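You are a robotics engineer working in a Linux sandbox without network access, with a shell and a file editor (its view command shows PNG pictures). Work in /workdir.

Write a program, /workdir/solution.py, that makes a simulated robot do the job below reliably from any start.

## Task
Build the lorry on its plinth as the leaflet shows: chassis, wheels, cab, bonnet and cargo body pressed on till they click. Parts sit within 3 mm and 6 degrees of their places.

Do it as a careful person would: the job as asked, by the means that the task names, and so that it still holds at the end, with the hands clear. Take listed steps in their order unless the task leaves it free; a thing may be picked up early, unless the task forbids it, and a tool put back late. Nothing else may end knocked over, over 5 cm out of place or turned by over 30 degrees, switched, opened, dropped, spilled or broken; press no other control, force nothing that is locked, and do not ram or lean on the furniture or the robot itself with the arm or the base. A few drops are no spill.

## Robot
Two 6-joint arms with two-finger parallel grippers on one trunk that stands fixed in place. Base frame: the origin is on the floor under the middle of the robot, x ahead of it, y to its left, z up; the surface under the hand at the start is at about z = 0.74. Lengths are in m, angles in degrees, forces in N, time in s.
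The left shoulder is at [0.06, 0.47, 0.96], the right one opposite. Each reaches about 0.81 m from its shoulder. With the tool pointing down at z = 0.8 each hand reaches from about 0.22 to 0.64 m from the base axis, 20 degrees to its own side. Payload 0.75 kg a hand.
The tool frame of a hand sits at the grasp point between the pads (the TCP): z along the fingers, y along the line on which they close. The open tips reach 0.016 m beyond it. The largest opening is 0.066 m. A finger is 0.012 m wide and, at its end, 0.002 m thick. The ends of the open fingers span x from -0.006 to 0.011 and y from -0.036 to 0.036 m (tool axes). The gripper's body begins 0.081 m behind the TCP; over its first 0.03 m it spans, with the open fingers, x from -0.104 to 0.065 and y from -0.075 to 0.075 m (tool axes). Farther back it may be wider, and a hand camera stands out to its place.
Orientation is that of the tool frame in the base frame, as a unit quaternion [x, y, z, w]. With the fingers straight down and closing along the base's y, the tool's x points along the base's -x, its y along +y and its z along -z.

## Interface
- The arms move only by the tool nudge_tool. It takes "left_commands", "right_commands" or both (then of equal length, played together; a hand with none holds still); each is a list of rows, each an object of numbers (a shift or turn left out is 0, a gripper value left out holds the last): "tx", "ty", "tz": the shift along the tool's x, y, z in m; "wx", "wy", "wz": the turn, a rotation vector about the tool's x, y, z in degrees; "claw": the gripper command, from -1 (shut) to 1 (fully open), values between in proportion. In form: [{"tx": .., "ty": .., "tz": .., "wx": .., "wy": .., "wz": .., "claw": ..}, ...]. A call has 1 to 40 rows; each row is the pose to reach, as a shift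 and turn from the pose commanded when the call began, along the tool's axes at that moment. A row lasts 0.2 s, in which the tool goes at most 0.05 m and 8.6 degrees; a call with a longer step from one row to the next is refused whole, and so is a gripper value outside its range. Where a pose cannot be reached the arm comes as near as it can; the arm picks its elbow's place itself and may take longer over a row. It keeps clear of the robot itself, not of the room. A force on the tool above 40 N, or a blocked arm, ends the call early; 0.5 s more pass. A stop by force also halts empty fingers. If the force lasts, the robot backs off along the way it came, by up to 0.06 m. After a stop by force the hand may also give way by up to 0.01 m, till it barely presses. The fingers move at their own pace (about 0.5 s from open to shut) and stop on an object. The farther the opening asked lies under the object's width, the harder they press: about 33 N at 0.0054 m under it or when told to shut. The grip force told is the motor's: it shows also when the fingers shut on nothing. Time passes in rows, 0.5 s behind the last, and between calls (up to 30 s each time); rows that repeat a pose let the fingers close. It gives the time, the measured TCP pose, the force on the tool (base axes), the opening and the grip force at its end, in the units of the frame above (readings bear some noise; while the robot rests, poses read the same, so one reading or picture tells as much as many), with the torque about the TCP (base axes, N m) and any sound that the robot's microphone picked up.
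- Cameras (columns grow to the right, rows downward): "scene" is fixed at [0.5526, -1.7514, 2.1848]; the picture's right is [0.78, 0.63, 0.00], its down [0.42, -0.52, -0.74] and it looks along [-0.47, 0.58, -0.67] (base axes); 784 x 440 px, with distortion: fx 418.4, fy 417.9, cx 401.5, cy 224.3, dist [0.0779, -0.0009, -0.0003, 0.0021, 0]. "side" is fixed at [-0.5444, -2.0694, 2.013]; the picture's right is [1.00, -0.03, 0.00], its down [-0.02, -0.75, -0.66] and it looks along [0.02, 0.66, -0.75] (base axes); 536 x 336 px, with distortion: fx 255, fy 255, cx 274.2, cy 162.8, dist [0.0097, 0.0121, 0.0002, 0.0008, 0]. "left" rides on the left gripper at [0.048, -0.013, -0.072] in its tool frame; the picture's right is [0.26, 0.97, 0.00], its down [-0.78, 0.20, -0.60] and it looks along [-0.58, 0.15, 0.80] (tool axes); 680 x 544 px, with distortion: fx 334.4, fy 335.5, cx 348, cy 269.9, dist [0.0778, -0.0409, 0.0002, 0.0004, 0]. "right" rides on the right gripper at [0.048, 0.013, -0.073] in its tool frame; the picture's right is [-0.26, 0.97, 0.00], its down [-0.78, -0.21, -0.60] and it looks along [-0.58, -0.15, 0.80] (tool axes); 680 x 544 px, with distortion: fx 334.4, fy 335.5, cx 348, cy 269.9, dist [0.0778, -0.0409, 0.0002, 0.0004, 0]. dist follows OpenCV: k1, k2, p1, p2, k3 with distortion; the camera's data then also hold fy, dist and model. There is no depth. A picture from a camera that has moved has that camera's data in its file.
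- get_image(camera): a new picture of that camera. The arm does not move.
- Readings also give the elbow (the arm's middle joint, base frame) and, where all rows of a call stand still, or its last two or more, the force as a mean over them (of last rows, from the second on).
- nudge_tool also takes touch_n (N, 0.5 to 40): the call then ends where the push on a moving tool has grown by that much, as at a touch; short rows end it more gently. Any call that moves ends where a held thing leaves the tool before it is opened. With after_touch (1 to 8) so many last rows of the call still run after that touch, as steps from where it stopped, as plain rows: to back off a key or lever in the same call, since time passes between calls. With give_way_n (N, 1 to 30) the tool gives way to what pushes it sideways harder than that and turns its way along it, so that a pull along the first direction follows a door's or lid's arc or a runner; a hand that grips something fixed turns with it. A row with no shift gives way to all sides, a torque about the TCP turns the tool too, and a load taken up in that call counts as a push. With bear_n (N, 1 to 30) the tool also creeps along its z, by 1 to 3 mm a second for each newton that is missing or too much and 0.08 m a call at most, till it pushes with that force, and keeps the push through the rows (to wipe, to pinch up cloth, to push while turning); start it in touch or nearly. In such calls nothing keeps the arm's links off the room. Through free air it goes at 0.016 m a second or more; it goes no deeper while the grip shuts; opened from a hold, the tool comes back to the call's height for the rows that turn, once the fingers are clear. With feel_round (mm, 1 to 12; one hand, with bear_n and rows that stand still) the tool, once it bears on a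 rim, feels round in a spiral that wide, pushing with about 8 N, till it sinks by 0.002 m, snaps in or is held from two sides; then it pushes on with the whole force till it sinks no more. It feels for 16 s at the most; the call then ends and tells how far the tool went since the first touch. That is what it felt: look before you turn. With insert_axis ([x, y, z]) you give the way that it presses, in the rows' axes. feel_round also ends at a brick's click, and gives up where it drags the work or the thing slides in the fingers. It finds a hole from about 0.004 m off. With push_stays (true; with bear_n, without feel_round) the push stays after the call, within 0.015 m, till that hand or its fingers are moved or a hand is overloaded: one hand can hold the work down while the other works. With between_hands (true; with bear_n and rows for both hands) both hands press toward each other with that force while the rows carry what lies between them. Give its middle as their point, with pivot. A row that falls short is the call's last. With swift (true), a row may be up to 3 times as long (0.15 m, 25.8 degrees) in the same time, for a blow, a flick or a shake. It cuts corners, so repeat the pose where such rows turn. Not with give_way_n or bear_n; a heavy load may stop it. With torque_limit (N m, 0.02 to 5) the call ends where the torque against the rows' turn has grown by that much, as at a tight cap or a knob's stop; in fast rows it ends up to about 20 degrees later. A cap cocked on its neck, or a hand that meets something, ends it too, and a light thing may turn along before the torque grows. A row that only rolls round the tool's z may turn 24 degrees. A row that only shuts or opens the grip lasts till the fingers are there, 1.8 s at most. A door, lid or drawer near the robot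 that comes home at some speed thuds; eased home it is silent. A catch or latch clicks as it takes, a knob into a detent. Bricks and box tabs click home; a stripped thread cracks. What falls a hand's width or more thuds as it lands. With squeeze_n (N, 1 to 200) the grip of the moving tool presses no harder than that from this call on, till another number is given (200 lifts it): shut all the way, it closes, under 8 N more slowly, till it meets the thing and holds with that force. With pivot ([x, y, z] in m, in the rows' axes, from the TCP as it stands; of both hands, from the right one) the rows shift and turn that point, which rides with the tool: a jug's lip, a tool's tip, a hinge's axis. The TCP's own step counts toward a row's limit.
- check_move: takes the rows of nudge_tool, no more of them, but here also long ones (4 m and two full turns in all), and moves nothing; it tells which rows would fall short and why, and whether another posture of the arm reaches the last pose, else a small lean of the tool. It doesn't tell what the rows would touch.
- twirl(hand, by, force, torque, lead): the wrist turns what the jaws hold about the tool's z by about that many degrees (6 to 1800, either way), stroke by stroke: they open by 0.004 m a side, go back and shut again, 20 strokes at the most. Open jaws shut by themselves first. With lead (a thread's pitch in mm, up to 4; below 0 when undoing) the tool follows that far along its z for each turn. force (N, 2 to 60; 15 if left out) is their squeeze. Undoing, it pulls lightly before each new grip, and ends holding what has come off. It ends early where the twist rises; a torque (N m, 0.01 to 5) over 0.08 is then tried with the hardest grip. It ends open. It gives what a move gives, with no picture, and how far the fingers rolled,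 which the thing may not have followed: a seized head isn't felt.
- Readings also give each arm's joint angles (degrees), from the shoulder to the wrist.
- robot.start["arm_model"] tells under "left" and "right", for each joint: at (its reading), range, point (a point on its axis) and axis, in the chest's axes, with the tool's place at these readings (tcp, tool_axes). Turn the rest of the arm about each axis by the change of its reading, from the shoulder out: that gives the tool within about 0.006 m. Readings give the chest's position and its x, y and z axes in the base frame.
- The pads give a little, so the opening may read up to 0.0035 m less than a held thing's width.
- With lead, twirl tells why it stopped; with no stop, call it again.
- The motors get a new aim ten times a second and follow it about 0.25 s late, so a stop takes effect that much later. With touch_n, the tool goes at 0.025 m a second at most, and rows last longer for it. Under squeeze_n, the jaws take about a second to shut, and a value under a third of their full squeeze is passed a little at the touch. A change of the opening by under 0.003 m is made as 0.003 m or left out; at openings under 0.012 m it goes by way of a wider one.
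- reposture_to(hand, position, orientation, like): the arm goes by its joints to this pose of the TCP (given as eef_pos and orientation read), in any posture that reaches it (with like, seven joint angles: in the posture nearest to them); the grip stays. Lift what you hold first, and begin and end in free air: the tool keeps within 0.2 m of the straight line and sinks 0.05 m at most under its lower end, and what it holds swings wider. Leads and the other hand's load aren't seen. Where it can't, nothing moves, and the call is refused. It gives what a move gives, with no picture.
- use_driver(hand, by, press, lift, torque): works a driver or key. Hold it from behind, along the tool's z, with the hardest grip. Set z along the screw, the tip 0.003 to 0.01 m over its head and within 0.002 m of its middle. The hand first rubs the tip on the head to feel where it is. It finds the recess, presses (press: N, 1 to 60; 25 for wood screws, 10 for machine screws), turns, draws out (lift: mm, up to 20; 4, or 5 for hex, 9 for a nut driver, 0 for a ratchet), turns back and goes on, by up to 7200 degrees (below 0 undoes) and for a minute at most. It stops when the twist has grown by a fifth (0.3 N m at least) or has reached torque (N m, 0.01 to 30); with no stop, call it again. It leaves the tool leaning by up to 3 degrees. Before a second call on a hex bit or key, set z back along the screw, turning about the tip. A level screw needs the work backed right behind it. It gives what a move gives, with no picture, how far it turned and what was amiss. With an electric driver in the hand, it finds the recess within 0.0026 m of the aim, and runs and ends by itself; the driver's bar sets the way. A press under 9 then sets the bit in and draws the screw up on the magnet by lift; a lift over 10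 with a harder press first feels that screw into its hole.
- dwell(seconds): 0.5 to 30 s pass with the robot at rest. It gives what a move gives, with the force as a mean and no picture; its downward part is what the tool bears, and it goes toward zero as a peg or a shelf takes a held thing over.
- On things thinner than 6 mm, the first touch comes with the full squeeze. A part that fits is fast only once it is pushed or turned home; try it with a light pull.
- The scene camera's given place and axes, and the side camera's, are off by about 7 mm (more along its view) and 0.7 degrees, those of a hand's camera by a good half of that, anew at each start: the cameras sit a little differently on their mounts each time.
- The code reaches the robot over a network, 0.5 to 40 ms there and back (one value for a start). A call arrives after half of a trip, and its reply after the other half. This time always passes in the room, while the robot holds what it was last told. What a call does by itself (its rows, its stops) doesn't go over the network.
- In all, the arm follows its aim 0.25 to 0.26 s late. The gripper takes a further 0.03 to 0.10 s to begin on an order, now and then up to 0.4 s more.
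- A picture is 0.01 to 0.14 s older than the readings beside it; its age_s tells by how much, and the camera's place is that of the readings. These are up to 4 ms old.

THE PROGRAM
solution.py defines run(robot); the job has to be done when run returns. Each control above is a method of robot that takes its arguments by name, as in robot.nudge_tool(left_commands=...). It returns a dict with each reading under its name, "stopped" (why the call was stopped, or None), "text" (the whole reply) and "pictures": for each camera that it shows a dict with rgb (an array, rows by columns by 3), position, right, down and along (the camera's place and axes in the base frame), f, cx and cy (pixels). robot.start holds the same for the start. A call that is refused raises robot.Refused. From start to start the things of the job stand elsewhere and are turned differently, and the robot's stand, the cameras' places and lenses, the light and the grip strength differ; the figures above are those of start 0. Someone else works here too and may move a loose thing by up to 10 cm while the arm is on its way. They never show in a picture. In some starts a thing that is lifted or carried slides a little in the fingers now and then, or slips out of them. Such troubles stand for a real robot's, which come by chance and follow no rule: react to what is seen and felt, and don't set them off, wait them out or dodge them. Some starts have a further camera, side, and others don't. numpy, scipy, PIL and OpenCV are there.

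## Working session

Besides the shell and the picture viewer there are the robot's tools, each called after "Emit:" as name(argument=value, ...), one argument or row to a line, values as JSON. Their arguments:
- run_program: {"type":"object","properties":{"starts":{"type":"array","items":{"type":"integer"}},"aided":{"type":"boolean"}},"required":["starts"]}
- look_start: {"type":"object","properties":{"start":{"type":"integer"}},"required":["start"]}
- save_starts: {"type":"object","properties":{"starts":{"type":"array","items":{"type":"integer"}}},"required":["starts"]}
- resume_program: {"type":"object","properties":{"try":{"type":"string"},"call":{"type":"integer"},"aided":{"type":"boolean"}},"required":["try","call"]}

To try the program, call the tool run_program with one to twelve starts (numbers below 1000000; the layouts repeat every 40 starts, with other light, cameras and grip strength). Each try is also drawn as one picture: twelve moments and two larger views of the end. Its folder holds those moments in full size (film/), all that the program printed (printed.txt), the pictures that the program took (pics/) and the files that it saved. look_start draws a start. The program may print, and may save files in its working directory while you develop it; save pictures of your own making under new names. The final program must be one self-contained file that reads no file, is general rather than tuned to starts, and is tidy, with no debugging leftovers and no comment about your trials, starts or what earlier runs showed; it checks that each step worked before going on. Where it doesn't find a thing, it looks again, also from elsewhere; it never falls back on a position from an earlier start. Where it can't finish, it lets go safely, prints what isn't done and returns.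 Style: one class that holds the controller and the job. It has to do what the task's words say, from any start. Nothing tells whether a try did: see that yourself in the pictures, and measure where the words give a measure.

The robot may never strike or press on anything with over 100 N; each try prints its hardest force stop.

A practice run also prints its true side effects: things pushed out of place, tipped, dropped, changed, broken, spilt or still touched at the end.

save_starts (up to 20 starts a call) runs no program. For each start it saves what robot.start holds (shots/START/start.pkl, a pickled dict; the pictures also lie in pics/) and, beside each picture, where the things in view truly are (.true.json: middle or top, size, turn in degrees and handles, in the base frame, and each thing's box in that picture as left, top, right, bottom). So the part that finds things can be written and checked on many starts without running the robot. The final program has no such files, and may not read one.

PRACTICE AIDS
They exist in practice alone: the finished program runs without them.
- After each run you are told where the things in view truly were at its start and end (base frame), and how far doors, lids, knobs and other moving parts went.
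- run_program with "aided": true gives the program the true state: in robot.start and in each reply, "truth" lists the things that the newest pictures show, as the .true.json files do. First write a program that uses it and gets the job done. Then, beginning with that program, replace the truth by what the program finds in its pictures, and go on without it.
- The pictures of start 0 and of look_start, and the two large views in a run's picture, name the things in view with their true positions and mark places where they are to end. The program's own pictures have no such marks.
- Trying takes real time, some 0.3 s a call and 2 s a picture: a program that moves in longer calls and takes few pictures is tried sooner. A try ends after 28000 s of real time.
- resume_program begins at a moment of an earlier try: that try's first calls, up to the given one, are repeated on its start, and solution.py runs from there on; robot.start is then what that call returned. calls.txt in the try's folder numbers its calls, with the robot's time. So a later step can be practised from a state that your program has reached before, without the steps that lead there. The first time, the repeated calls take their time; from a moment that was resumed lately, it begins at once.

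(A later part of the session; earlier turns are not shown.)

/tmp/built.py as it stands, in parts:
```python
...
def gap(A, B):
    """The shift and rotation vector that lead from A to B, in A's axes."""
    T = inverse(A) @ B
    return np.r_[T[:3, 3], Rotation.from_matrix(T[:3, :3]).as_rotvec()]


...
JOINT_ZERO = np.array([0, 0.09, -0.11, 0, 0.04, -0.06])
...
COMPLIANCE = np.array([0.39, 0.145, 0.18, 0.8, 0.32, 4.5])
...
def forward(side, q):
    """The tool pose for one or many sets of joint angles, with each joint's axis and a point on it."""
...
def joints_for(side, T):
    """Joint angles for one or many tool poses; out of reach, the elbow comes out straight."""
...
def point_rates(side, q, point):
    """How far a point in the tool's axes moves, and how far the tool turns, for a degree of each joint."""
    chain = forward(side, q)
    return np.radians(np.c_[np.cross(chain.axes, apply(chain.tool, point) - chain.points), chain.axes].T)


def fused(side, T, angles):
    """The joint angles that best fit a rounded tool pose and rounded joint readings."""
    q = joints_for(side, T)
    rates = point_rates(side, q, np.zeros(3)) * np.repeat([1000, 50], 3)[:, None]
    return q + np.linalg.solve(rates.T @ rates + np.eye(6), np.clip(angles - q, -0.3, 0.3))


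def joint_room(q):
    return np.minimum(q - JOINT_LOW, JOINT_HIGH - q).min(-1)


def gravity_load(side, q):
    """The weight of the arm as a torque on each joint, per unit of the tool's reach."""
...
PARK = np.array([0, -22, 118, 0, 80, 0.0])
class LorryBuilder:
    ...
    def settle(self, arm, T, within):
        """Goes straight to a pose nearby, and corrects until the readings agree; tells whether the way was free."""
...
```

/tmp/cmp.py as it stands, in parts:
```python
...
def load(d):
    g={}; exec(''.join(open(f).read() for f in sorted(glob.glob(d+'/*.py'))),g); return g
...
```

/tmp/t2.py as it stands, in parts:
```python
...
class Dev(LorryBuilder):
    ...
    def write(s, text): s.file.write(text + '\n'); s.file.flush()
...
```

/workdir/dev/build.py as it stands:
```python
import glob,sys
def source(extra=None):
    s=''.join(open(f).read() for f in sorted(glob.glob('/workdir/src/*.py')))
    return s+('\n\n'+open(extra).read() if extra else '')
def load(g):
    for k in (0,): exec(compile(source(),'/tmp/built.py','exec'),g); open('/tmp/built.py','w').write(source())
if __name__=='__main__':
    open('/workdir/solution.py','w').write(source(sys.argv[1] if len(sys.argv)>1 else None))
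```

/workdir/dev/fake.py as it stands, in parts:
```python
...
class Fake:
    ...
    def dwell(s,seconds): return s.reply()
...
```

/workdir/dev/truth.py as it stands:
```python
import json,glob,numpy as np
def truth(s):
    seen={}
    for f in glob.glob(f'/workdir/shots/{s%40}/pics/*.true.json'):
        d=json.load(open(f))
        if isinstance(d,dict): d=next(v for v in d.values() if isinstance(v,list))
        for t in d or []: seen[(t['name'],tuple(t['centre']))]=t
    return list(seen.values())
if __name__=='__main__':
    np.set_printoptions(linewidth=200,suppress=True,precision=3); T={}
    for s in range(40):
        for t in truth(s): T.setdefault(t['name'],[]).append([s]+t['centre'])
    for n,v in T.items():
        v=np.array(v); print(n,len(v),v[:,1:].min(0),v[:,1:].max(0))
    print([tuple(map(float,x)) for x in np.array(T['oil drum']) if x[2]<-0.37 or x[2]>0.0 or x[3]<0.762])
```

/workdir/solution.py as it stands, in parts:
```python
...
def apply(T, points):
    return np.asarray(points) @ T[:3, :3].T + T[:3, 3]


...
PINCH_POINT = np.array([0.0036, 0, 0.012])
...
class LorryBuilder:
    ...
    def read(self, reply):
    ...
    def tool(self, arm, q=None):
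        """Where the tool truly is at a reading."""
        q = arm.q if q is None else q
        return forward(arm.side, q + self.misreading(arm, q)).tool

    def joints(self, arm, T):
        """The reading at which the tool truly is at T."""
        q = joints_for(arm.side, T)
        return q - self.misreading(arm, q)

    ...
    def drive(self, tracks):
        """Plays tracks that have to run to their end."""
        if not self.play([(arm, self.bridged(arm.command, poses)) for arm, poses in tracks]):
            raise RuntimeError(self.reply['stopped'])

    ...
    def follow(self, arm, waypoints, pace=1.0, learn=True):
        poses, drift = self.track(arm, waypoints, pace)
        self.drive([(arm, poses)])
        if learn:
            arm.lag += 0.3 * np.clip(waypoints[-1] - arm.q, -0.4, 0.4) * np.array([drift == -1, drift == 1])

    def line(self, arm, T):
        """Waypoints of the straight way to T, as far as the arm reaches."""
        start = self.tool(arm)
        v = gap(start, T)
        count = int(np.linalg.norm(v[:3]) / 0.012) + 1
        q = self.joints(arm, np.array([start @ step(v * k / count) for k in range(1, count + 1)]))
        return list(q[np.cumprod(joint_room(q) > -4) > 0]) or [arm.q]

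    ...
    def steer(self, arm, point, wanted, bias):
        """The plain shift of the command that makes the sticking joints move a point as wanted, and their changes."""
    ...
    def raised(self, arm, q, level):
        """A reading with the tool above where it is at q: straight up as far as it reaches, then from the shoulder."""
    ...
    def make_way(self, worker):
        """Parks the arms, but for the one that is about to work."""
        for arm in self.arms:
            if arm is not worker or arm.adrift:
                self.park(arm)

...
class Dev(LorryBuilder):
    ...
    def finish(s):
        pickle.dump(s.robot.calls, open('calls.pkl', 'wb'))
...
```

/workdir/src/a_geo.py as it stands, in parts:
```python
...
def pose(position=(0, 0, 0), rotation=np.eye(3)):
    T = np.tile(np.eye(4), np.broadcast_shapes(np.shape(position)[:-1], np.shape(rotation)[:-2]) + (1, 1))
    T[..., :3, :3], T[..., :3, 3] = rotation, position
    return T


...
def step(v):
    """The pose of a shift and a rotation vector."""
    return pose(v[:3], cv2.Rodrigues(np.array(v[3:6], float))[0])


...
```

```bash
cd /workdir; sed -n 1,70p src/a_geo.py; cat > /tmp/an4.py <<'EOF'
from replay import *
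import sys
np.set_printoptions(precision=2, suppress=True, linewidth=220)
def series(folder,h):
    calls=pickle.load(open(f'/workdir/runs/{folder}/calls.pkl','rb'))
    side=1 if h=='left' else -1
    cmd=None; out=[]
    for n,name,k,r in calls:
        reading=pose(r[h+'_eef_pos'],Rotation.from_quat(r[h+'_orientation']).as_matrix())
        q=fused(side,reading,np.delete(r[h+'_joint angles'],2)-JOINT_ZERO)
        if name=='reposture_to' and k['hand']==h: cmd=pose(k['position'],Rotation.from_quat(k['orientation']).as_matrix())
        elif h+'_commands' in k:
            row=k[h+'_commands'][-1]
            cmd=reading if r['stopped'] else cmd@step(np.array([row[x]*(1 if x[0]=='t' else np.pi/180) for x in('tx','ty','tz','wx','wy','wz')]))
        else: continue
        J=np.degrees(point_rates(side,q,np.zeros(3)))
        tau=-J.T@np.r_[r[h+'_force'],r[h+'_ft_torque']]
        out.append((n,name,q,joints_for(side,cmd)-q,tau,gravity_load(side,q),len(k.get(h+'_commands',[])),r['text']))
    return out
if __name__=='__main__':
    for n,name,q,lead,tau,g,rows,text in series(sys.argv[1],sys.argv[2]):
        if np.abs(q-PARK).max()<4 or len(sys.argv)>3 and int(sys.argv[3])<=n<=int(sys.argv[4]):
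            print(n,name[:5],rows,'q',q[:3].round(),'lead',lead,'resid',lead-tau*COMPLIANCE,'g',g[1:3], 'OUT' if 'reach' in text else '')
EOF
dev/py /tmp/an4.py 030_start59 right 1600 1720 | cut -c1-200 | tail -150
```

```text
"""Builds the kit lorry on its plinth with two arms.

The hand cameras' pictures are matched with models of the kit. One filter keeps the poses of all parts together with
the errors of both arms, so that a part is placed relative to what carries it. Each step is checked by sight, by the
grip's width and by the sound of its click, and is tried again from a new look if it did not work.
"""
import re
from contextlib import suppress
from types import SimpleNamespace as Record

import cv2
import numpy as np
from scipy.linalg import block_diag
from scipy.spatial import ConvexHull, cKDTree
from scipy.spatial.transform import Rotation

X, Y, Z = np.eye(3)
QUARTER_TURNS = Rotation.create_group('O').as_matrix()
DIRECTIONS = np.array([[np.sqrt(1 - h * h) * np.cos(2.4 * k), np.sqrt(1 - h * h) * np.sin(2.4 * k), h]
                       for k, h in enumerate(np.linspace(-0.99, 0.99, 100))])


# ---------------------------------------------------------------- poses (4 x 4, metres)

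def unit(v):
    return v / np.maximum(np.linalg.norm(v, axis=-1, keepdims=True), 1e-12)


def turn(axis, degrees):
    return cv2.Rodrigues(unit(np.asarray(axis, float)) * np.radians(degrees))[0]


def pose(position=(0, 0, 0), rotation=np.eye(3)):
    T = np.tile(np.eye(4), np.broadcast_shapes(np.shape(position)[:-1], np.shape(rotation)[:-2]) + (1, 1))
    T[..., :3, :3], T[..., :3, 3] = rotation, position
    return T


def inverse(T):
    return pose(-T[:3, :3].T @ T[:3, 3], T[:3, :3].T)


def apply(T, points):
    return np.asarray(points) @ T[:3, :3].T + T[:3, 3]


def step(v):
    """The pose of a shift and a rotation vector."""
    return pose(v[:3], cv2.Rodrigues(np.array(v[3:6], float))[0])


def gap(A, B):
    """The shift and rotation vector that lead from A to B, in A's axes."""
    T = inverse(A) @ B
    return np.r_[T[:3, 3], Rotation.from_matrix(T[:3, :3]).as_rotvec()]


def adjoint(T):
    """Carries a small motion given in T's own axes into the axes that T is given in."""
    R, p = T[:3, :3], T[:3, 3]
    return np.block([[R, np.cross(p, R.T).T], [np.zeros((3, 3)), R]])


# ---------------------------------------------------------------- shapes: unions of convex solids (millimetres)

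def ring(axis, outline, level):
    return np.insert(np.asarray(outline, float), 'xyz'.index(axis), level, axis=1)


def prism(axis, outline, low, high, paint):
2 repos 0 q [ -0. -20. 118.] lead [ 0.2  -1.64  0.2   0.09  0.24  0.01] resid [ 0.18 -1.64  0.03  0.1  -0.01  0.1 ] g [0.38 0.54] 
42 nudge 17 q [  1. -22. 118.] lead [-0.65 -0.62 -0.58  0.06  0.25 -0.27] resid [-0.61 -0.63 -0.64  0.1   0.2  -0.52] g [0.35 0.55] 
59 nudge 2 q [  1. -22. 118.] lead [-0.6  -0.59 -0.35  0.08  0.08 -0.67] resid [-0.57 -0.55 -0.31  0.13  0.07 -0.8 ] g [0.35 0.55] 
108 nudge 20 q [ -1. -22. 118.] lead [ 0.53 -0.4  -0.49  0.08 -0.07  0.39] resid [ 0.49 -0.4  -0.51  0.   -0.07  0.46] g [0.35 0.55] 
127 nudge 2 q [ -0. -23. 118.] lead [ 0.39 -0.31 -0.5  -0.04  0.01  0.39] resid [ 0.43 -0.33 -0.54  0.    0.02  0.34] g [0.35 0.55] 
192 nudge 34 q [ -0. -22. 118.] lead [ 0.16 -0.23 -0.46 -0.16 -0.11  0.31] resid [ 0.25 -0.25 -0.51 -0.03 -0.14  0.4 ] g [0.35 0.55] 
210 nudge 2 q [ -0. -23. 118.] lead [ 0.26 -0.22 -0.42  0.04 -0.26  0.3 ] resid [ 0.29 -0.22 -0.39  0.05 -0.24  0.33] g [0.35 0.55] 
288 nudge 27 q [ -0. -22. 118.] lead [ 0.13 -0.44 -0.53  0.05  0.08  0.36] resid [ 0.14 -0.43 -0.62  0.05 -0.02  0.27] g [0.35 0.55] 
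290 nudge 2 q [ -0. -22. 118.] lead [ 0.27 -0.4  -0.6  -0.01  0.15  0.32] resid [ 0.29 -0.4  -0.58  0.02  0.16  0.32] g [0.35 0.55] 
377 nudge 24 q [ -0. -22. 118.] lead [ 0.   -0.48 -0.47  0.09  0.08  0.05] resid [-0.03 -0.49 -0.59  0.07 -0.01  0.07] g [0.35 0.55] 
407 nudge 2 q [  0. -22. 118.] lead [-0.03 -0.29 -0.59  0.13  0.25  0.04] resid [-0.05 -0.26 -0.54  0.09  0.25  0.08] g [0.35 0.55] 
415 nudge 18 q [  0. -22. 118.] lead [-0.53 -0.32 -0.56  0.16  0.04 -0.56] resid [-0.47 -0.31 -0.53  0.28  0.02 -0.64] g [0.35 0.55] 
416 nudge 2 q [  0. -22. 118.] lead [-0.53 -0.32 -0.52  0.16  0.03 -0.56] resid [-0.52 -0.28 -0.42  0.17  0.07 -0.69] g [0.35 0.55] 
460 nudge 27 q [ -0. -22. 118.] lead [-0.05 -0.55 -0.32  0.03 -0.14 -0.1 ] resid [-0.07 -0.53 -0.29  0.01 -0.13 -0.18] g [0.35 0.55] 
480 nudge 16 q [ -0. -22. 118.] lead [ 0.18 -0.45 -0.51  0.09  0.11  0.22] resid [ 0.17 -0.4  -0.48  0.05  0.05  0.29] g [0.35 0.55] 
481 nudge 2 q [ -0. -22. 118.] lead [ 0.2  -0.45 -0.47  0.04  0.07  0.23] resid [ 0.22 -0.4  -0.38  0.1   0.1   0.4 ] g [0.35 0.55] 
571 nudge 25 q [  0. -23. 118.] lead [-0.47 -0.38 -0.34  0.39  0.08 -0.3 ] resid [-0.52 -0.4  -0.38  0.3   0.06 -0.39] g [0.35 0.55] 
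599 nudge 2 q [  1. -23. 118.] lead [-0.62 -0.26 -0.4   0.38  0.02 -0.37] resid [-0.58 -0.25 -0.37  0.42  0.03 -0.42] g [0.35 0.55] 
634 nudge 23 q [ -0. -23. 118.] lead [-0.07 -0.25 -0.3   0.   -0.3   0.09] resid [-0.16 -0.23 -0.34 -0.13 -0.34  0.1 ] g [0.35 0.55] 
651 nudge 2 q [  0. -23. 118.] lead [-0.27 -0.1  -0.47  0.11 -0.14  0.1 ] resid [-0.24 -0.08 -0.48  0.17 -0.18  0.01] g [0.35 0.55] 
686 nudge 19 q [ -0. -22. 118.] lead [ 0.22 -0.76 -0.12  0.23 -0.15  0.27] resid [ 0.15 -0.74 -0.24  0.13 -0.28  0.19] g [0.36 0.55] 
703 nudge 2 q [ -0. -22. 118.] lead [ 0.05 -0.56 -0.27  0.3   0.    0.19] resid [ 0.03 -0.55 -0.27  0.26 -0.    0.06] g [0.35 0.55] 
758 nudge 18 q [  0. -22. 118.] lead [-0.45 -0.5  -0.45  0.17 -0.1  -0.65] resid [-0.55 -0.5  -0.56  0.05 -0.21 -0.47] g [0.35 0.55] 
778 nudge 2 q [  1. -22. 118.] lead [-0.65 -0.34 -0.6   0.28  0.05 -0.65] resid [-0.61 -0.38 -0.67  0.35  0.05 -0.6 ] g [0.35 0.55] 
859 nudge 19 q [  1. -22. 118.] lead [-0.66 -0.99  0.04  0.36 -0.13 -0.64] resid [-0.6  -0.98 -0.07  0.45 -0.26 -0.6 ] g [0.36 0.55] 
876 nudge 2 q [  0. -22. 118.] lead [-0.33 -0.75 -0.16  0.04 -0.16 -0.36] resid [-0.26 -0.75 -0.18  0.12 -0.18 -0.32] g [0.36 0.55] 
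948 nudge 25 q [  0. -22. 119.] lead [-0.64 -0.42 -1.01  0.32  0.29 -0.79] resid [-0.56 -0.38 -0.91  0.44  0.3  -0.75] g [0.35 0.54] 
979 nudge 2 q [  0. -23. 118.] lead [-0.58 -0.22 -0.72  0.25 -0.06 -0.7 ] resid [-0.68 -0.22 -0.75  0.09 -0.08 -0.75] g [0.35 0.55] 
1159 nudge 24 q [ -0. -22. 118.] lead [ 0.2  -0.28 -0.56  0.24 -0.23 -0.12] resid [ 0.08 -0.25 -0.55  0.07 -0.23 -0.16] g [0.35 0.55] 
1221 nudge 2 q [ -0. -22. 118.] lead [ 0.06 -0.29 -0.36  0.25 -0.15 -0.18] resid [ 0.05 -0.3  -0.41  0.22 -0.21 -0.18] g [0.35 0.55] 
1366 nudge 22 q [  0. -22. 118.] lead [-0.47 -0.81  0.08  0.22 -0.33 -0.62] resid [-0.58 -0.82 -0.04  0.08 -0.42 -0.57] g [0.36 0.55] 
1429 nudge 2 q [  1. -22. 118.] lead [-0.68 -0.46 -0.19  0.26 -0.13 -0.77] resid [-0.7  -0.47 -0.18  0.26 -0.11 -0.76] g [0.35 0.55] 
1600 nudge 1 q [62. 44. 63.] lead [-0.04 -0.42 -0.74  0.14 -0.2  -0.14] resid [-0.13 -0.39 -0.35 -0.07  0.31 -0.28] g [1.4  0.57] 
1601 nudge 1 q [62. 44. 63.] lead [-0.05 -0.32 -0.78  0.16 -0.24 -0.17] resid [-0.01 -0.35 -0.38  0.04  0.35 -0.1 ] g [1.4  0.57] 
1602 nudge 1 q [62. 44. 63.] lead [ 0.01 -0.23 -0.76  0.16 -0.38 -0.14] resid [-0.   -0.25 -0.34  0.04  0.21 -0.01] g [1.4  0.57] 
1603 nudge 1 q [62. 44. 63.] lead [ 0.09 -1.02 -0.05  0.18 -0.3  -0.08] resid [-0.28 -1.11 -0.25  0.03 -0.5  -0.34] g [1.4  0.57] 
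1604 nudge 1 q [62. 44. 63.] lead [ 0.02 -0.39 -0.68  0.23 -0.29 -0.16] resid [-0.46 -0.42 -0.26 -0.1   0.29 -0.05] g [1.4  0.57] 
1605 nudge 1 q [62. 44. 63.] lead [-0.02 -0.28 -0.79  0.24 -0.27 -0.21] resid [-0.14 -0.48 -0.44  0.1   0.35 -0.28] g [1.4  0.57] 
1606 nudge 1 q [62. 44. 63.] lead [ 0.06 -0.96  0.31  0.2  -0.65 -0.3 ] resid [-0.39 -1.66 -0.04  0.22 -0.64 -0.44] g [1.4  0.57] 
1607 nudge 1 q [62. 44. 63.] lead [ 0.17 -0.88  0.45  0.12 -0.83 -0.24] resid [-0.23 -1.79 -0.02  0.11 -0.74 -0.36] g [1.4  0.57] 
1608 nudge 1 q [62. 44. 63.] lead [ 0.17 -1.16  0.15 -0.03 -0.27 -0.02] resid [-0.22 -1.73 -0.08 -0.1  -0.19 -0.14] g [1.4  0.57] 
1612 nudge 2 q [62. 44. 64.] lead [-0.01 -1.1  -0.27  0.28  0.12 -0.12] resid [-0.27 -1.24 -0.46  0.25 -0.03 -0.07] g [1.4  0.57] 
1613 nudge 6 q [61. 38. 69.] lead [ 0.16 -1.86 -0.58 -0.03  0.24  0.46] resid [ 0.24 -1.82 -0.46 -0.08  0.37  0.37] g [1.33 0.57] 
1618 nudge 2 q [61. 38. 68.] lead [ 0.12 -1.85 -0.21 -0.03  0.07  0.36] resid [ 0.01 -1.95 -0.43 -0.02 -0.13  0.26] g [1.33 0.57] 
1619 nudge 27 q [35. 54. 42.] lead [ 0.13 -1.08 -1.07 -0.11 -0.04  0.08] resid [ 0.11 -1.03 -1.01 -0.15  0.03  0.01] g [1.48 0.56] 
1622 nudge 24 q [30. 34. 99.] lead [-0.13 -1.51 -0.78 -1.9   0.37  1.78] resid [-0.29 -1.46 -0.83 -1.85  0.3   1.98] g [1.19 0.48] 
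1625 nudge 40 q [42. 47. 52.] lead [ 0.01 -0.14 -1.4   0.07  0.72 -0.65] resid [ 0.03 -0.07 -1.14  0.05  1.07 -0.66] g [1.44 0.58] 
1626 nudge 29 q [49. 63. 26.] lead [-0.08 -0.77 -0.11 -0.21 -0.31  0.09] resid [-0.37 -0.68  0.1  -0.25  0.14  0.06] g [1.54 0.57] 
1629 nudge 2 q [49. 63. 27.] lead [-0.06 -0.91 -1.07 -0.04  0.01 -0.15] resid [-0.14 -0.91 -1.06 -0.04  0.06 -0.04] g [1.54 0.57] 
1630 nudge 40 q [33. 56. 30.] lead [-0.33 -2.51 -1.52  0.36  0.67  0.27] resid [-0.44 -2.63 -1.84  0.31  0.11  0.07] g [1.5  0.57] 
1631 nudge 18 q [29. 59. 45.] lead [ 0.01 -1.81 -0.46  0.12  0.16 -0.01] resid [-0.17 -1.77 -0.44  0.01  0.14 -0.15] g [1.5  0.55] 
1634 nudge 4 q [30. 64. 40.] lead [-0.16 -2.52  0.48  0.25 -0.21 -0.47] resid [-0.31 -2.6   0.27  0.3  -0.54 -0.31] g [1.52 0.55] 
1635 nudge 3 q [30. 64. 42.] lead [ 0.   -2.02 -0.96 -0.11  0.56  0.18] resid [-0.09 -2.04 -1.18 -0.04  0.17  0.23] g [1.52 0.54] 
1636 nudge 1 q [30. 64. 42.] lead [-0.09 -1.76 -0.84  0.24  0.26 -0.15] resid [-0.02 -1.78 -1.01  0.34 -0.04 -0.03] g [1.52 0.54] 
1637 nudge 10 q [28. 58. 47.] lead [ 0.07 -1.9  -1.09  0.04  0.51  0.17] resid [ 0.06 -1.97 -1.22  0.1   0.37  0.2 ] g [1.49 0.54] 
1638 nudge 20 q [ -0. -23. 118.] lead [ 0.05 -0.01 -0.56  0.06 -0.23 -0.14] resid [-0.   -0.06 -0.52 -0.05 -0.15 -0.15] g [0.34 0.55] 
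1639 nudge 2 q [ -0. -23. 118.] lead [ 0.05 -0.02 -0.54  0.05 -0.23 -0.14] resid [ 0.05 -0.02 -0.45  0.09 -0.15 -0.12] g [0.34 0.55] 
1640 nudge 21 q [36. 55. 40.] lead [-0.37 -2.39  0.73  0.16 -0.5  -0.47] resid [-0.34 -2.49  0.5   0.18 -0.82 -0.49] g [1.49 0.56] 
1643 nudge 24 q [30. 34. 99.] lead [-0.03 -1.55 -0.34 -1.04  0.03  1.22] resid [-0.06 -1.55 -0.39 -1.01 -0.    1.27] g [1.2  0.48] 
1646 nudge 17 q [41. 61. 28.] lead [-0.14 -1.35 -0.8   0.02  0.33 -0.15] resid [-0.24 -1.5  -0.99 -0.04  0.09 -0.  ] g [1.53 0.57] 
1649 nudge 2 q [41. 61. 28.] lead [-0.19 -1.26 -1.23 -0.02  0.49 -0.21] resid [-0.11 -1.33 -1.32  0.06  0.36 -0.17] g [1.53 0.57] 
1650 nudge 38 q [29. 61. 42.] lead [-0.03 -2.17  0.15  0.25 -0.   -0.34] resid [-0.28 -2.3  -0.08  0.19 -0.3  -0.28] g [1.51 0.55] 
1653 nudge 4 q [30. 64. 39.] lead [ 0.03 -1.7   0.26  0.28  0.06 -0.03] resid [ 0.01 -1.6   0.42  0.15  0.25 -0.15] g [1.53 0.55] 
1654 nudge 3 q [30. 64. 39.] lead [-0.04 -1.89  0.2   0.24 -0.24 -0.23] resid [-0.05 -1.99  0.08  0.3  -0.34 -0.14] g [1.53 0.55] 
1655 nudge 3 q [30. 64. 40.] lead [-0.12 -1.87 -0.81  0.18  0.48 -0.22] resid [ 0.08 -1.75 -0.64  0.19  0.66 -0.24] g [1.52 0.55] 
1656 nudge 1 q [30. 64. 40.] lead [-0.07 -1.79 -0.18  0.12  0.09 -0.09] resid [-0.23 -1.93 -0.37  0.09 -0.12 -0.23] g [1.52 0.55] 
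1657 nudge 10 q [29. 57. 45.] lead [-0.2  -1.44 -0.9   0.26  0.3  -0.02] resid [-0.07 -1.35 -0.72  0.28  0.53 -0.03] g [1.49 0.55] 
1658 nudge 20 q [ -0. -23. 119.] lead [ 0.31  0.1  -0.92 -0.04 -0.05  0.19] resid [ 0.33  0.04 -1.12 -0.01 -0.14 -0.02] g [0.34 0.55] 
1659 nudge 2 q [ -0. -23. 119.] lead [ 0.31  0.09 -0.93 -0.04 -0.04  0.19] resid [ 0.37  0.06 -1.03  0.07 -0.07  0.23] g [0.34 0.55] 
1660 nudge 21 q [36. 54. 41.] lead [-0.09 -1.2  -0.07  0.22 -0.26 -0.32] resid [-0.34 -1.22 -0.04  0.07 -0.19 -0.26] g [1.48 0.57] 
1663 nudge 24 q [30. 34. 99.] lead [-0.17 -1.59 -0.34 -0.41  0.28  0.24] resid [-0.32 -1.52 -0.4  -0.43  0.23  0.01] g [1.19 0.48] 
1666 nudge 17 q [41. 60. 30.] lead [-0.   -1.25 -2.53  0.14  1.03 -0.43] resid [ 0.18 -1.51 -2.87  0.18  0.6  -0.42] g [1.53 0.57] 
1669 nudge 2 q [41. 60. 30.] lead [-0.06 -1.13 -2.66  0.21  1.04 -0.39] resid [-0.26 -1.17 -2.77  0.08  0.85 -0.4 ] g [1.53 0.57] 
1670 nudge 13 q [29. 59. 45.] lead [-0.13 -1.24 -0.29  0.3  -0.09 -0.25] resid [-0.01 -1.29 -0.22  0.37  0.11 -0.29] g [1.5  0.55] 
1673 nudge 5 q [30. 63. 43.] lead [-0.06 -1.31 -1.95  0.02  0.99 -0.01] resid [-0.06 -1.33 -2.11  0.14  0.72  0.1 ] g [1.51 0.54] 
1674 nudge 3 q [30. 63. 44.] lead [-0.05 -1.27 -2.89  0.14  1.27  0.03] resid [-0.14 -1.42 -3.23  0.24  0.83  0.22] g [1.51 0.54] 
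1675 nudge 2 q [30. 63. 45.] lead [-0.06 -1.49 -1.51 -0.04  0.66 -0.1 ] resid [-0.31 -1.6  -1.77 -0.11  0.31 -0.22] g [1.51 0.54] 
1676 nudge 10 q [30. 59. 47.] lead [-0.07 -1.38 -3.14  0.01  1.6   0.35] resid [ 0.11 -1.2  -3.05  0.1   1.56  0.49] g [1.49 0.54] 
1677 nudge 21 q [  0. -23. 118.] lead [-0.18 -0.3  -0.5   0.06 -0.02 -0.18] resid [-0.14 -0.32 -0.56  0.14 -0.06 -0.13] g [0.35 0.55] 
1678 nudge 2 q [  0. -23. 118.] lead [-0.18 -0.3  -0.5   0.06 -0.02 -0.18] resid [-0.15 -0.33 -0.57  0.08 -0.04 -0.19] g [0.35 0.55] 
1679 nudge 20 q [36. 54. 42.] lead [-0.55 -1.27 -1.16  0.17  0.57 -0.54] resid [-0.39 -1.28 -1.31  0.27  0.31 -0.6 ] g [1.48 0.56] 
1682 nudge 24 q [30. 34. 99.] lead [-0.22 -1.55 -0.37 -2.5   0.19  2.43] resid [-0.37 -1.52 -0.46 -2.49  0.14  2.32] g [1.2  0.48] 
1685 nudge 17 q [41. 61. 28.] lead [-0.14 -1.19 -1.58 -0.03  0.73 -0.53] resid [-0.2  -1.12 -1.45 -0.02  0.93 -0.4 ] g [1.53 0.57] 
1688 nudge 2 q [41. 61. 28.] lead [-0.17 -1.29 -1.02 -0.04  0.47 -0.52] resid [ 0.15 -1.24 -0.94  0.19  0.55 -0.37] g [1.53 0.57] 
1689 nudge 38 q [30. 57. 51.] lead [-0.1  -2.16 -0.49  0.17  0.21 -0.26] resid [-0.13 -2.08 -0.36  0.06  0.35 -0.24] g [1.48 0.54] 
1692 nudge 4 q [31. 60. 48.] lead [-0.2  -1.67 -0.87  0.23  0.32 -0.12] resid [-0.41 -1.74 -1.06  0.2   0.06  0.01] g [1.5  0.54] 
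1693 nudge 3 q [31. 60. 48.] lead [-0.2  -1.65 -0.59  0.11  0.35 -0.44] resid [-0.35 -1.75 -0.8   0.13  0.11 -0.36] g [1.5  0.54] 
1694 nudge 3 q [31. 60. 49.] lead [-0.22 -1.56 -1.12  0.12  0.57  0.02] resid [-0.52 -1.59 -1.25 -0.04  0.36 -0.11] g [1.5  0.54] 
1695 nudge 1 q [31. 60. 49.] lead [-0.13 -1.51 -1.18 -0.08  0.72  0.  ] resid [-0.14 -1.59 -1.37 -0.02  0.47 -0.08] g [1.49 0.54] 
1696 nudge 10 q [30. 53. 53.] lead [-0.13 -1.57 -0.93  0.11  0.06 -0.03] resid [-0.25 -1.58 -0.95  0.05  0.04  0.01] g [1.46 0.54] 
1697 nudge 20 q [  0. -22. 118.] lead [-0.37 -0.58 -0.52  0.07 -0.02 -0.49] resid [-0.45 -0.57 -0.53 -0.02 -0.04 -0.57] g [0.35 0.55] 
1698 nudge 2 q [  0. -22. 118.] lead [-0.37 -0.58 -0.5   0.07 -0.02 -0.49] resid [-0.34 -0.56 -0.47  0.11 -0.02 -0.62] g [0.35 0.55] 
1699 nudge 20 q [36. 52. 45.] lead [-0.2  -1.24 -0.94  0.11  0.44 -0.37] resid [-0.27 -1.31 -1.02  0.05  0.36 -0.48] g [1.47 0.56] 
1702 nudge 24 q [ 30.  33. 100.] lead [-0.2  -1.22 -0.67 -0.16  0.28  0.18] resid [-0.28 -1.26 -0.7  -0.11  0.24  0.4 ] g [1.18 0.48] 
1705 nudge 40 q [42. 46. 53.] lead [ 0.09 -0.1  -1.44 -0.12  0.63 -0.51] resid [ 0.13  0.   -1.16 -0.07  0.97 -0.35] g [1.43 0.58] 
1706 nudge 29 q [50. 63. 28.] lead [-0.21 -2.8   2.24 -0.25 -1.43  0.38] resid [-0.21 -2.78  2.27 -0.18 -1.36  0.61] g [1.53 0.56] 
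1709 nudge 2 q [50. 63. 28.] lead [-0.22 -2.78  2.14 -0.09 -1.37  0.36] resid [-0.41 -2.85  2.08 -0.27 -1.41  0.13] g [1.53 0.56] 
1710 nudge 40 q [35. 51. 41.] lead [-0.29 -2.68 -1.21  0.3   0.64  0.32] resid [-0.31 -2.74 -1.48  0.31  0.17  0.26] g [1.46 0.57] 
1711 nudge 20 q [30. 54. 55.] lead [-0.02 -1.39 -1.09  0.03  0.57 -0.03] resid [-0.05 -1.26 -0.87 -0.08  0.79  0.02] g [1.46 0.54] 
1714 nudge 5 q [31. 59. 51.] lead [-0.06 -1.67 -0.43  0.04  0.38  0.  ] resid [-0.12 -1.63 -0.37 -0.01  0.42  0.  ] g [1.49 0.54] 
1715 nudge 3 q [31. 59. 51.] lead [-0.1  -1.69 -0.98  0.08  0.28 -0.05] resid [-0.2  -1.61 -0.99  0.04  0.19  0.05] g [1.48 0.53] 
1716 nudge 1 q [31. 59. 51.] lead [-0.13 -1.52 -0.7  -0.06  0.42 -0.08] resid [-0.17 -1.51 -0.75 -0.1   0.31 -0.19] g [1.48 0.54] 
1717 nudge 10 q [29. 52. 56.] lead [-0.07 -1.38 -1.54  0.14  0.75  0.33] resid [-0.04 -1.31 -1.4   0.1   0.88  0.45] g [1.44 0.54] 
1718 nudge 20 q [  1. -23. 118.] lead [-0.77 -0.23 -1.11  0.02  0.25 -0.51] resid [-0.77 -0.2  -1.12  0.08  0.22 -0.32] g [0.35 0.55] 
1719 nudge 2 q [  1. -23. 118.] lead [-0.75 -0.23 -1.09  0.03  0.25 -0.51] resid [-0.78 -0.2  -1.06 -0.01  0.26 -0.55] g [0.35 0.55] 
1720 nudge 20 q [36. 53. 44.] lead [-0.49 -1.9   0.17  0.08  0.02 -0.42] resid [-0.48 -1.91  0.16  0.1   0.   -0.33] g [1.47 0.56] 
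1793 nudge 25 q [  0. -23. 118.] lead [-0.49  0.13 -0.67  0.12 -0.2  -0.14] resid [-0.39  0.09 -0.76  0.26 -0.24 -0.27] g [0.34 0.55] 
1814 nudge 2 q [  0. -23. 118.] lead [-0.29  0.15 -0.71  0.04 -0.12 -0.2 ] resid [-0.28  0.2  -0.67  0.03 -0.15 -0.3 ] g [0.34 0.55] 
1828 nudge 25 q [ -0. -23. 118.] lead [ 0.26 -0.41 -0.17 -0.03 -0.14  0.22] resid [ 0.12 -0.4  -0.09 -0.26 -0.11  0.17] g [0.35 0.55] 
1877 nudge 2 q [ -0. -22. 117.] lead [ 0.06 -0.49 -0.06  0.08 -0.38  0.12] resid [-0.   -0.5  -0.09 -0.02 -0.36  0.03] g [0.35 0.55] 
1943 nudge 26 q [  0. -22. 118.] lead [-0.51 -0.39 -0.49  0.08 -0.1  -0.37] resid [-0.47 -0.41 -0.51  0.18 -0.09 -0.44] g [0.35 0.55] 
1961 nudge 2 q [  0. -23. 118.] lead [-0.45 -0.25 -0.59  0.17 -0.02 -0.46] resid [-0.46 -0.22 -0.55  0.15 -0.02 -0.46] g [0.35 0.55] 
2005 nudge 21 q [  0. -22. 118.] lead [-0.6  -0.35 -0.54 -0.09  0.07 -0.54] resid [-0.58 -0.34 -0.49 -0.07  0.07 -0.47] g [0.35 0.55] 
2030 nudge 2 q [  0. -22. 118.] lead [-0.48 -0.32 -0.46  0.05 -0.07 -0.49] resid [-0.53 -0.32 -0.53 -0.02 -0.12 -0.57] g [0.35 0.55] 
2063 nudge 25 q [  0. -22. 118.] lead [-0.44 -0.51 -0.6   0.14  0.04 -0.37] resid [-0.41 -0.53 -0.69  0.19 -0.01 -0.25] g [0.35 0.55] 
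2087 nudge 25 q [ -0. -22. 118.] lead [-0.19 -0.55 -0.35  0.27 -0.04 -0.33] resid [-0.29 -0.54 -0.39  0.15 -0.09 -0.28] g [0.35 0.55] 
2088 nudge 2 q [ -0. -22. 118.] lead [-0.17 -0.5  -0.4   0.   -0.02 -0.24] resid [-0.19 -0.5  -0.43 -0.09 -0.05 -0.31] g [0.35 0.55] 
2099 nudge 38 q [  0. -22. 118.] lead [-0.28 -0.52 -0.32 -0.1   0.04 -0.18] resid [-0.28 -0.52 -0.38 -0.11 -0.04 -0.35] g [0.35 0.55] 
2119 nudge 2 q [ -0. -23. 118.] lead [-0.13 -0.34 -0.45 -0.07 -0.08 -0.16] resid [-0.05 -0.36 -0.53  0.09 -0.13  0.06] g [0.35 0.55] 
2171 nudge 21 q [  0. -22. 118.] lead [-0.39 -0.8  -0.4   0.35  0.17 -0.64] resid [-0.34 -0.76 -0.42  0.48  0.08 -0.36] g [0.36 0.55] 
2172 nudge 2 q [ -0. -22. 118.] lead [-0.11 -0.79 -0.41  0.01  0.16 -0.33] resid [ 0.03 -0.78 -0.57  0.24 -0.   -0.37] g [0.36 0.55] 
```

```bash
cd /workdir; cat dev/mk.sh; ps aux | grep rerun | head -3; cat > /tmp/mkset.py <<'EOF'
from replay import *
import sys
recs=[]
for s in (41,59):
    f=open(f'/tmp/re_030_start{s}/settle.pkl','rb')
    while True:
        try: r=pickle.load(f)
        except Exception: break
        recs.append(r)
out=[]
for r in recs:
    side=1 if r['arm']=='left' else -1
    A,B=forward(side,r['q'][0]).tool,forward(side,r['goal']).tool
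    if A[2,2]<-0.8 and len(r['q'])>1:
        up=pose(Z*max(0.9-B[2,3],0.0))
        a,b=joints_for(side,up@A),joints_for(side,up@B)
        if joint_room(a)>0 and joint_room(b)>0: out.append((side,a.round(2).tolist(),b.round(2).tolist()))
print(len(out))
rng=np.random.default_rng(0)
out=[out[k] for k in rng.permutation(len(out))]
st=[o for o in out if o[2][2]<60][:16]; no=[o for o in out if o[2][2]>=60][:20]
sel=sorted(st+no,key=lambda o:(o[0],o[2][0]))
open('/tmp/cases.py','w').write('CASES='+repr(sel)+'\n')
print([(o[0],round(o[2][2]),round(float(np.linalg.norm(gap(forward(o[0],o[1]).tool,forward(o[0],o[2]).tool)[:3])*1e3))) for o in sel])
EOF
dev/py /tmp/mkset.py
```

```text
#!/bin/sh
# builds solution.py = src + harness + given test
cat /workdir/dev/harness.py "$1" > /tmp/t2.py && python3 /workdir/dev/build.py /tmp/t2.py && python3 -m py_compile /workdir/solution.py
agent    22001  0.0  0.0   4320  2680 ?        S    00:28   0:00 grep rerun
188
[(-1, 87, 12), (-1, 92, 11), (-1, 92, 17), (-1, 63, 22), (-1, 49, 19), (-1, 28, 23), (-1, 26, 22), (-1, 73, 23), (-1, 52, 13), (-1, 53, 5), (-1, 50, 16), (-1, 40, 17), (-1, 57, 11), (-1, 64, 2), (-1, 51, 13), (-1, 52, 25), (1, 127, 21), (1, 110, 20), (1, 99, 20), (1, 130, 20), (1, 99, 25), (1, 99, 21), (1, 92, 7), (1, 87, 21), (1, 96, 20), (1, 53, 27), (1, 91, 26), (1, 50, 6), (1, 57, 17), (1, 46, 3), (1, 63, 33), (1, 49, 4), (1, 89, 4), (1, 47, 21), (1, 97, 2), (1, 97, 3)]
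```

```bash
cd /workdir; cp solution.py /tmp/solution_030.py; cat /tmp/cases.py > dev/t_settle.py; cat >> dev/t_settle.py <<'EOF'
def err(b, arm, T): return apply(T, PINCH_POINT) - apply(b.tool(arm), PINCH_POINT)
def mA(b, arm, T, within): b.settle(arm, T, within)
def mB(b, arm, T, within):
    for rounds in range(5):
        off, turned = np.linalg.norm(gap(b.tool(arm), T).reshape(2, 3), axis=1)
        if off < within and turned < 0.018: break
        change = b.joints(arm, T) - arm.q
        if rounds and abs(change[1]) < 0.6:
            rates = point_rates(arm.side, arm.q, PINCH_POINT) * np.repeat([1, 0.06], 3)[:, None]
            b.follow(arm, [arm.q + np.linalg.lstsq(rates * (np.arange(6) != 1), rates @ change)[0]], 0.4)
        else: b.follow(arm, b.line(arm, T), 0.4)
def first(b, arm, T, within):
    for limit in (within, 0.004):
        off, turned = np.linalg.norm(gap(b.tool(arm), T).reshape(2, 3), axis=1)
        if off > limit or turned > 0.018: b.follow(arm, b.line(arm, T), 0.4)
def mC(b, arm, T, within):
    first(b, arm, T, within); bias = 0
    for _ in range(8):
        e, q = err(b, arm, T), arm.q
        if np.linalg.norm(e) < within: break
        shift, changes = b.steer(arm, PINCH_POINT, e * 0.7, bias)
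        b.drive([(arm, [pose(shift) @ arm.command])])
        bias = np.clip(bias + 0.3 * (changes - arm.q + q), -0.4, 0.4)
def mE(b, arm, T, within):
    first(b, arm, T, within)
    for _ in range(8):
        e = err(b, arm, T)
        if np.linalg.norm(e) < within: break
        b.drive([(arm, [pose(e) @ arm.command])])
def run(robot):
    b = Dev(robot); b.make_way(None); res = []; last = None
    for side, qa, qb in CASES:
        arm = b.arms[side < 0]; qa, qb = np.array(qa), np.array(qb)
        if last is not None and last is not arm: b.follow(last, [b.raised(last, last.q, 1.0), PARK])
        high = b.raised(arm, qa, b.tool(arm, qa)[2, 3] + 0.05)
        if last is arm: b.follow(arm, [b.raised(arm, arm.q, b.tool(arm)[2, 3] + 0.05)])
        last = arm; T = b.tool(arm, qb); row = []
        for m in (mA, mB, mC, mE):
            b.follow(arm, [high, qa]); n = b.robot.n
            m(b, arm, T, 0.001); n = b.robot.n - n
            b.read(b.robot.dwell(seconds=1))
            row.append((np.linalg.norm(err(b, arm, T)) * 1e3, np.degrees(np.linalg.norm(gap(b.tool(arm), T)[3:])), n))
        res.append(row); print(side, round(qb[2]), ' | '.join('%.1f %.1f %d' % r for r in row))
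    res = np.array(res)
    for p in (50, 80, 95, 100): print(p, np.percentile(res, p, axis=0).round(1).tolist())
    print('mean', res.mean(0).round(2).tolist())
    b.finish()
EOF
sh dev/mk.sh dev/t_settle.py && echo ok
```

```text
ok
```

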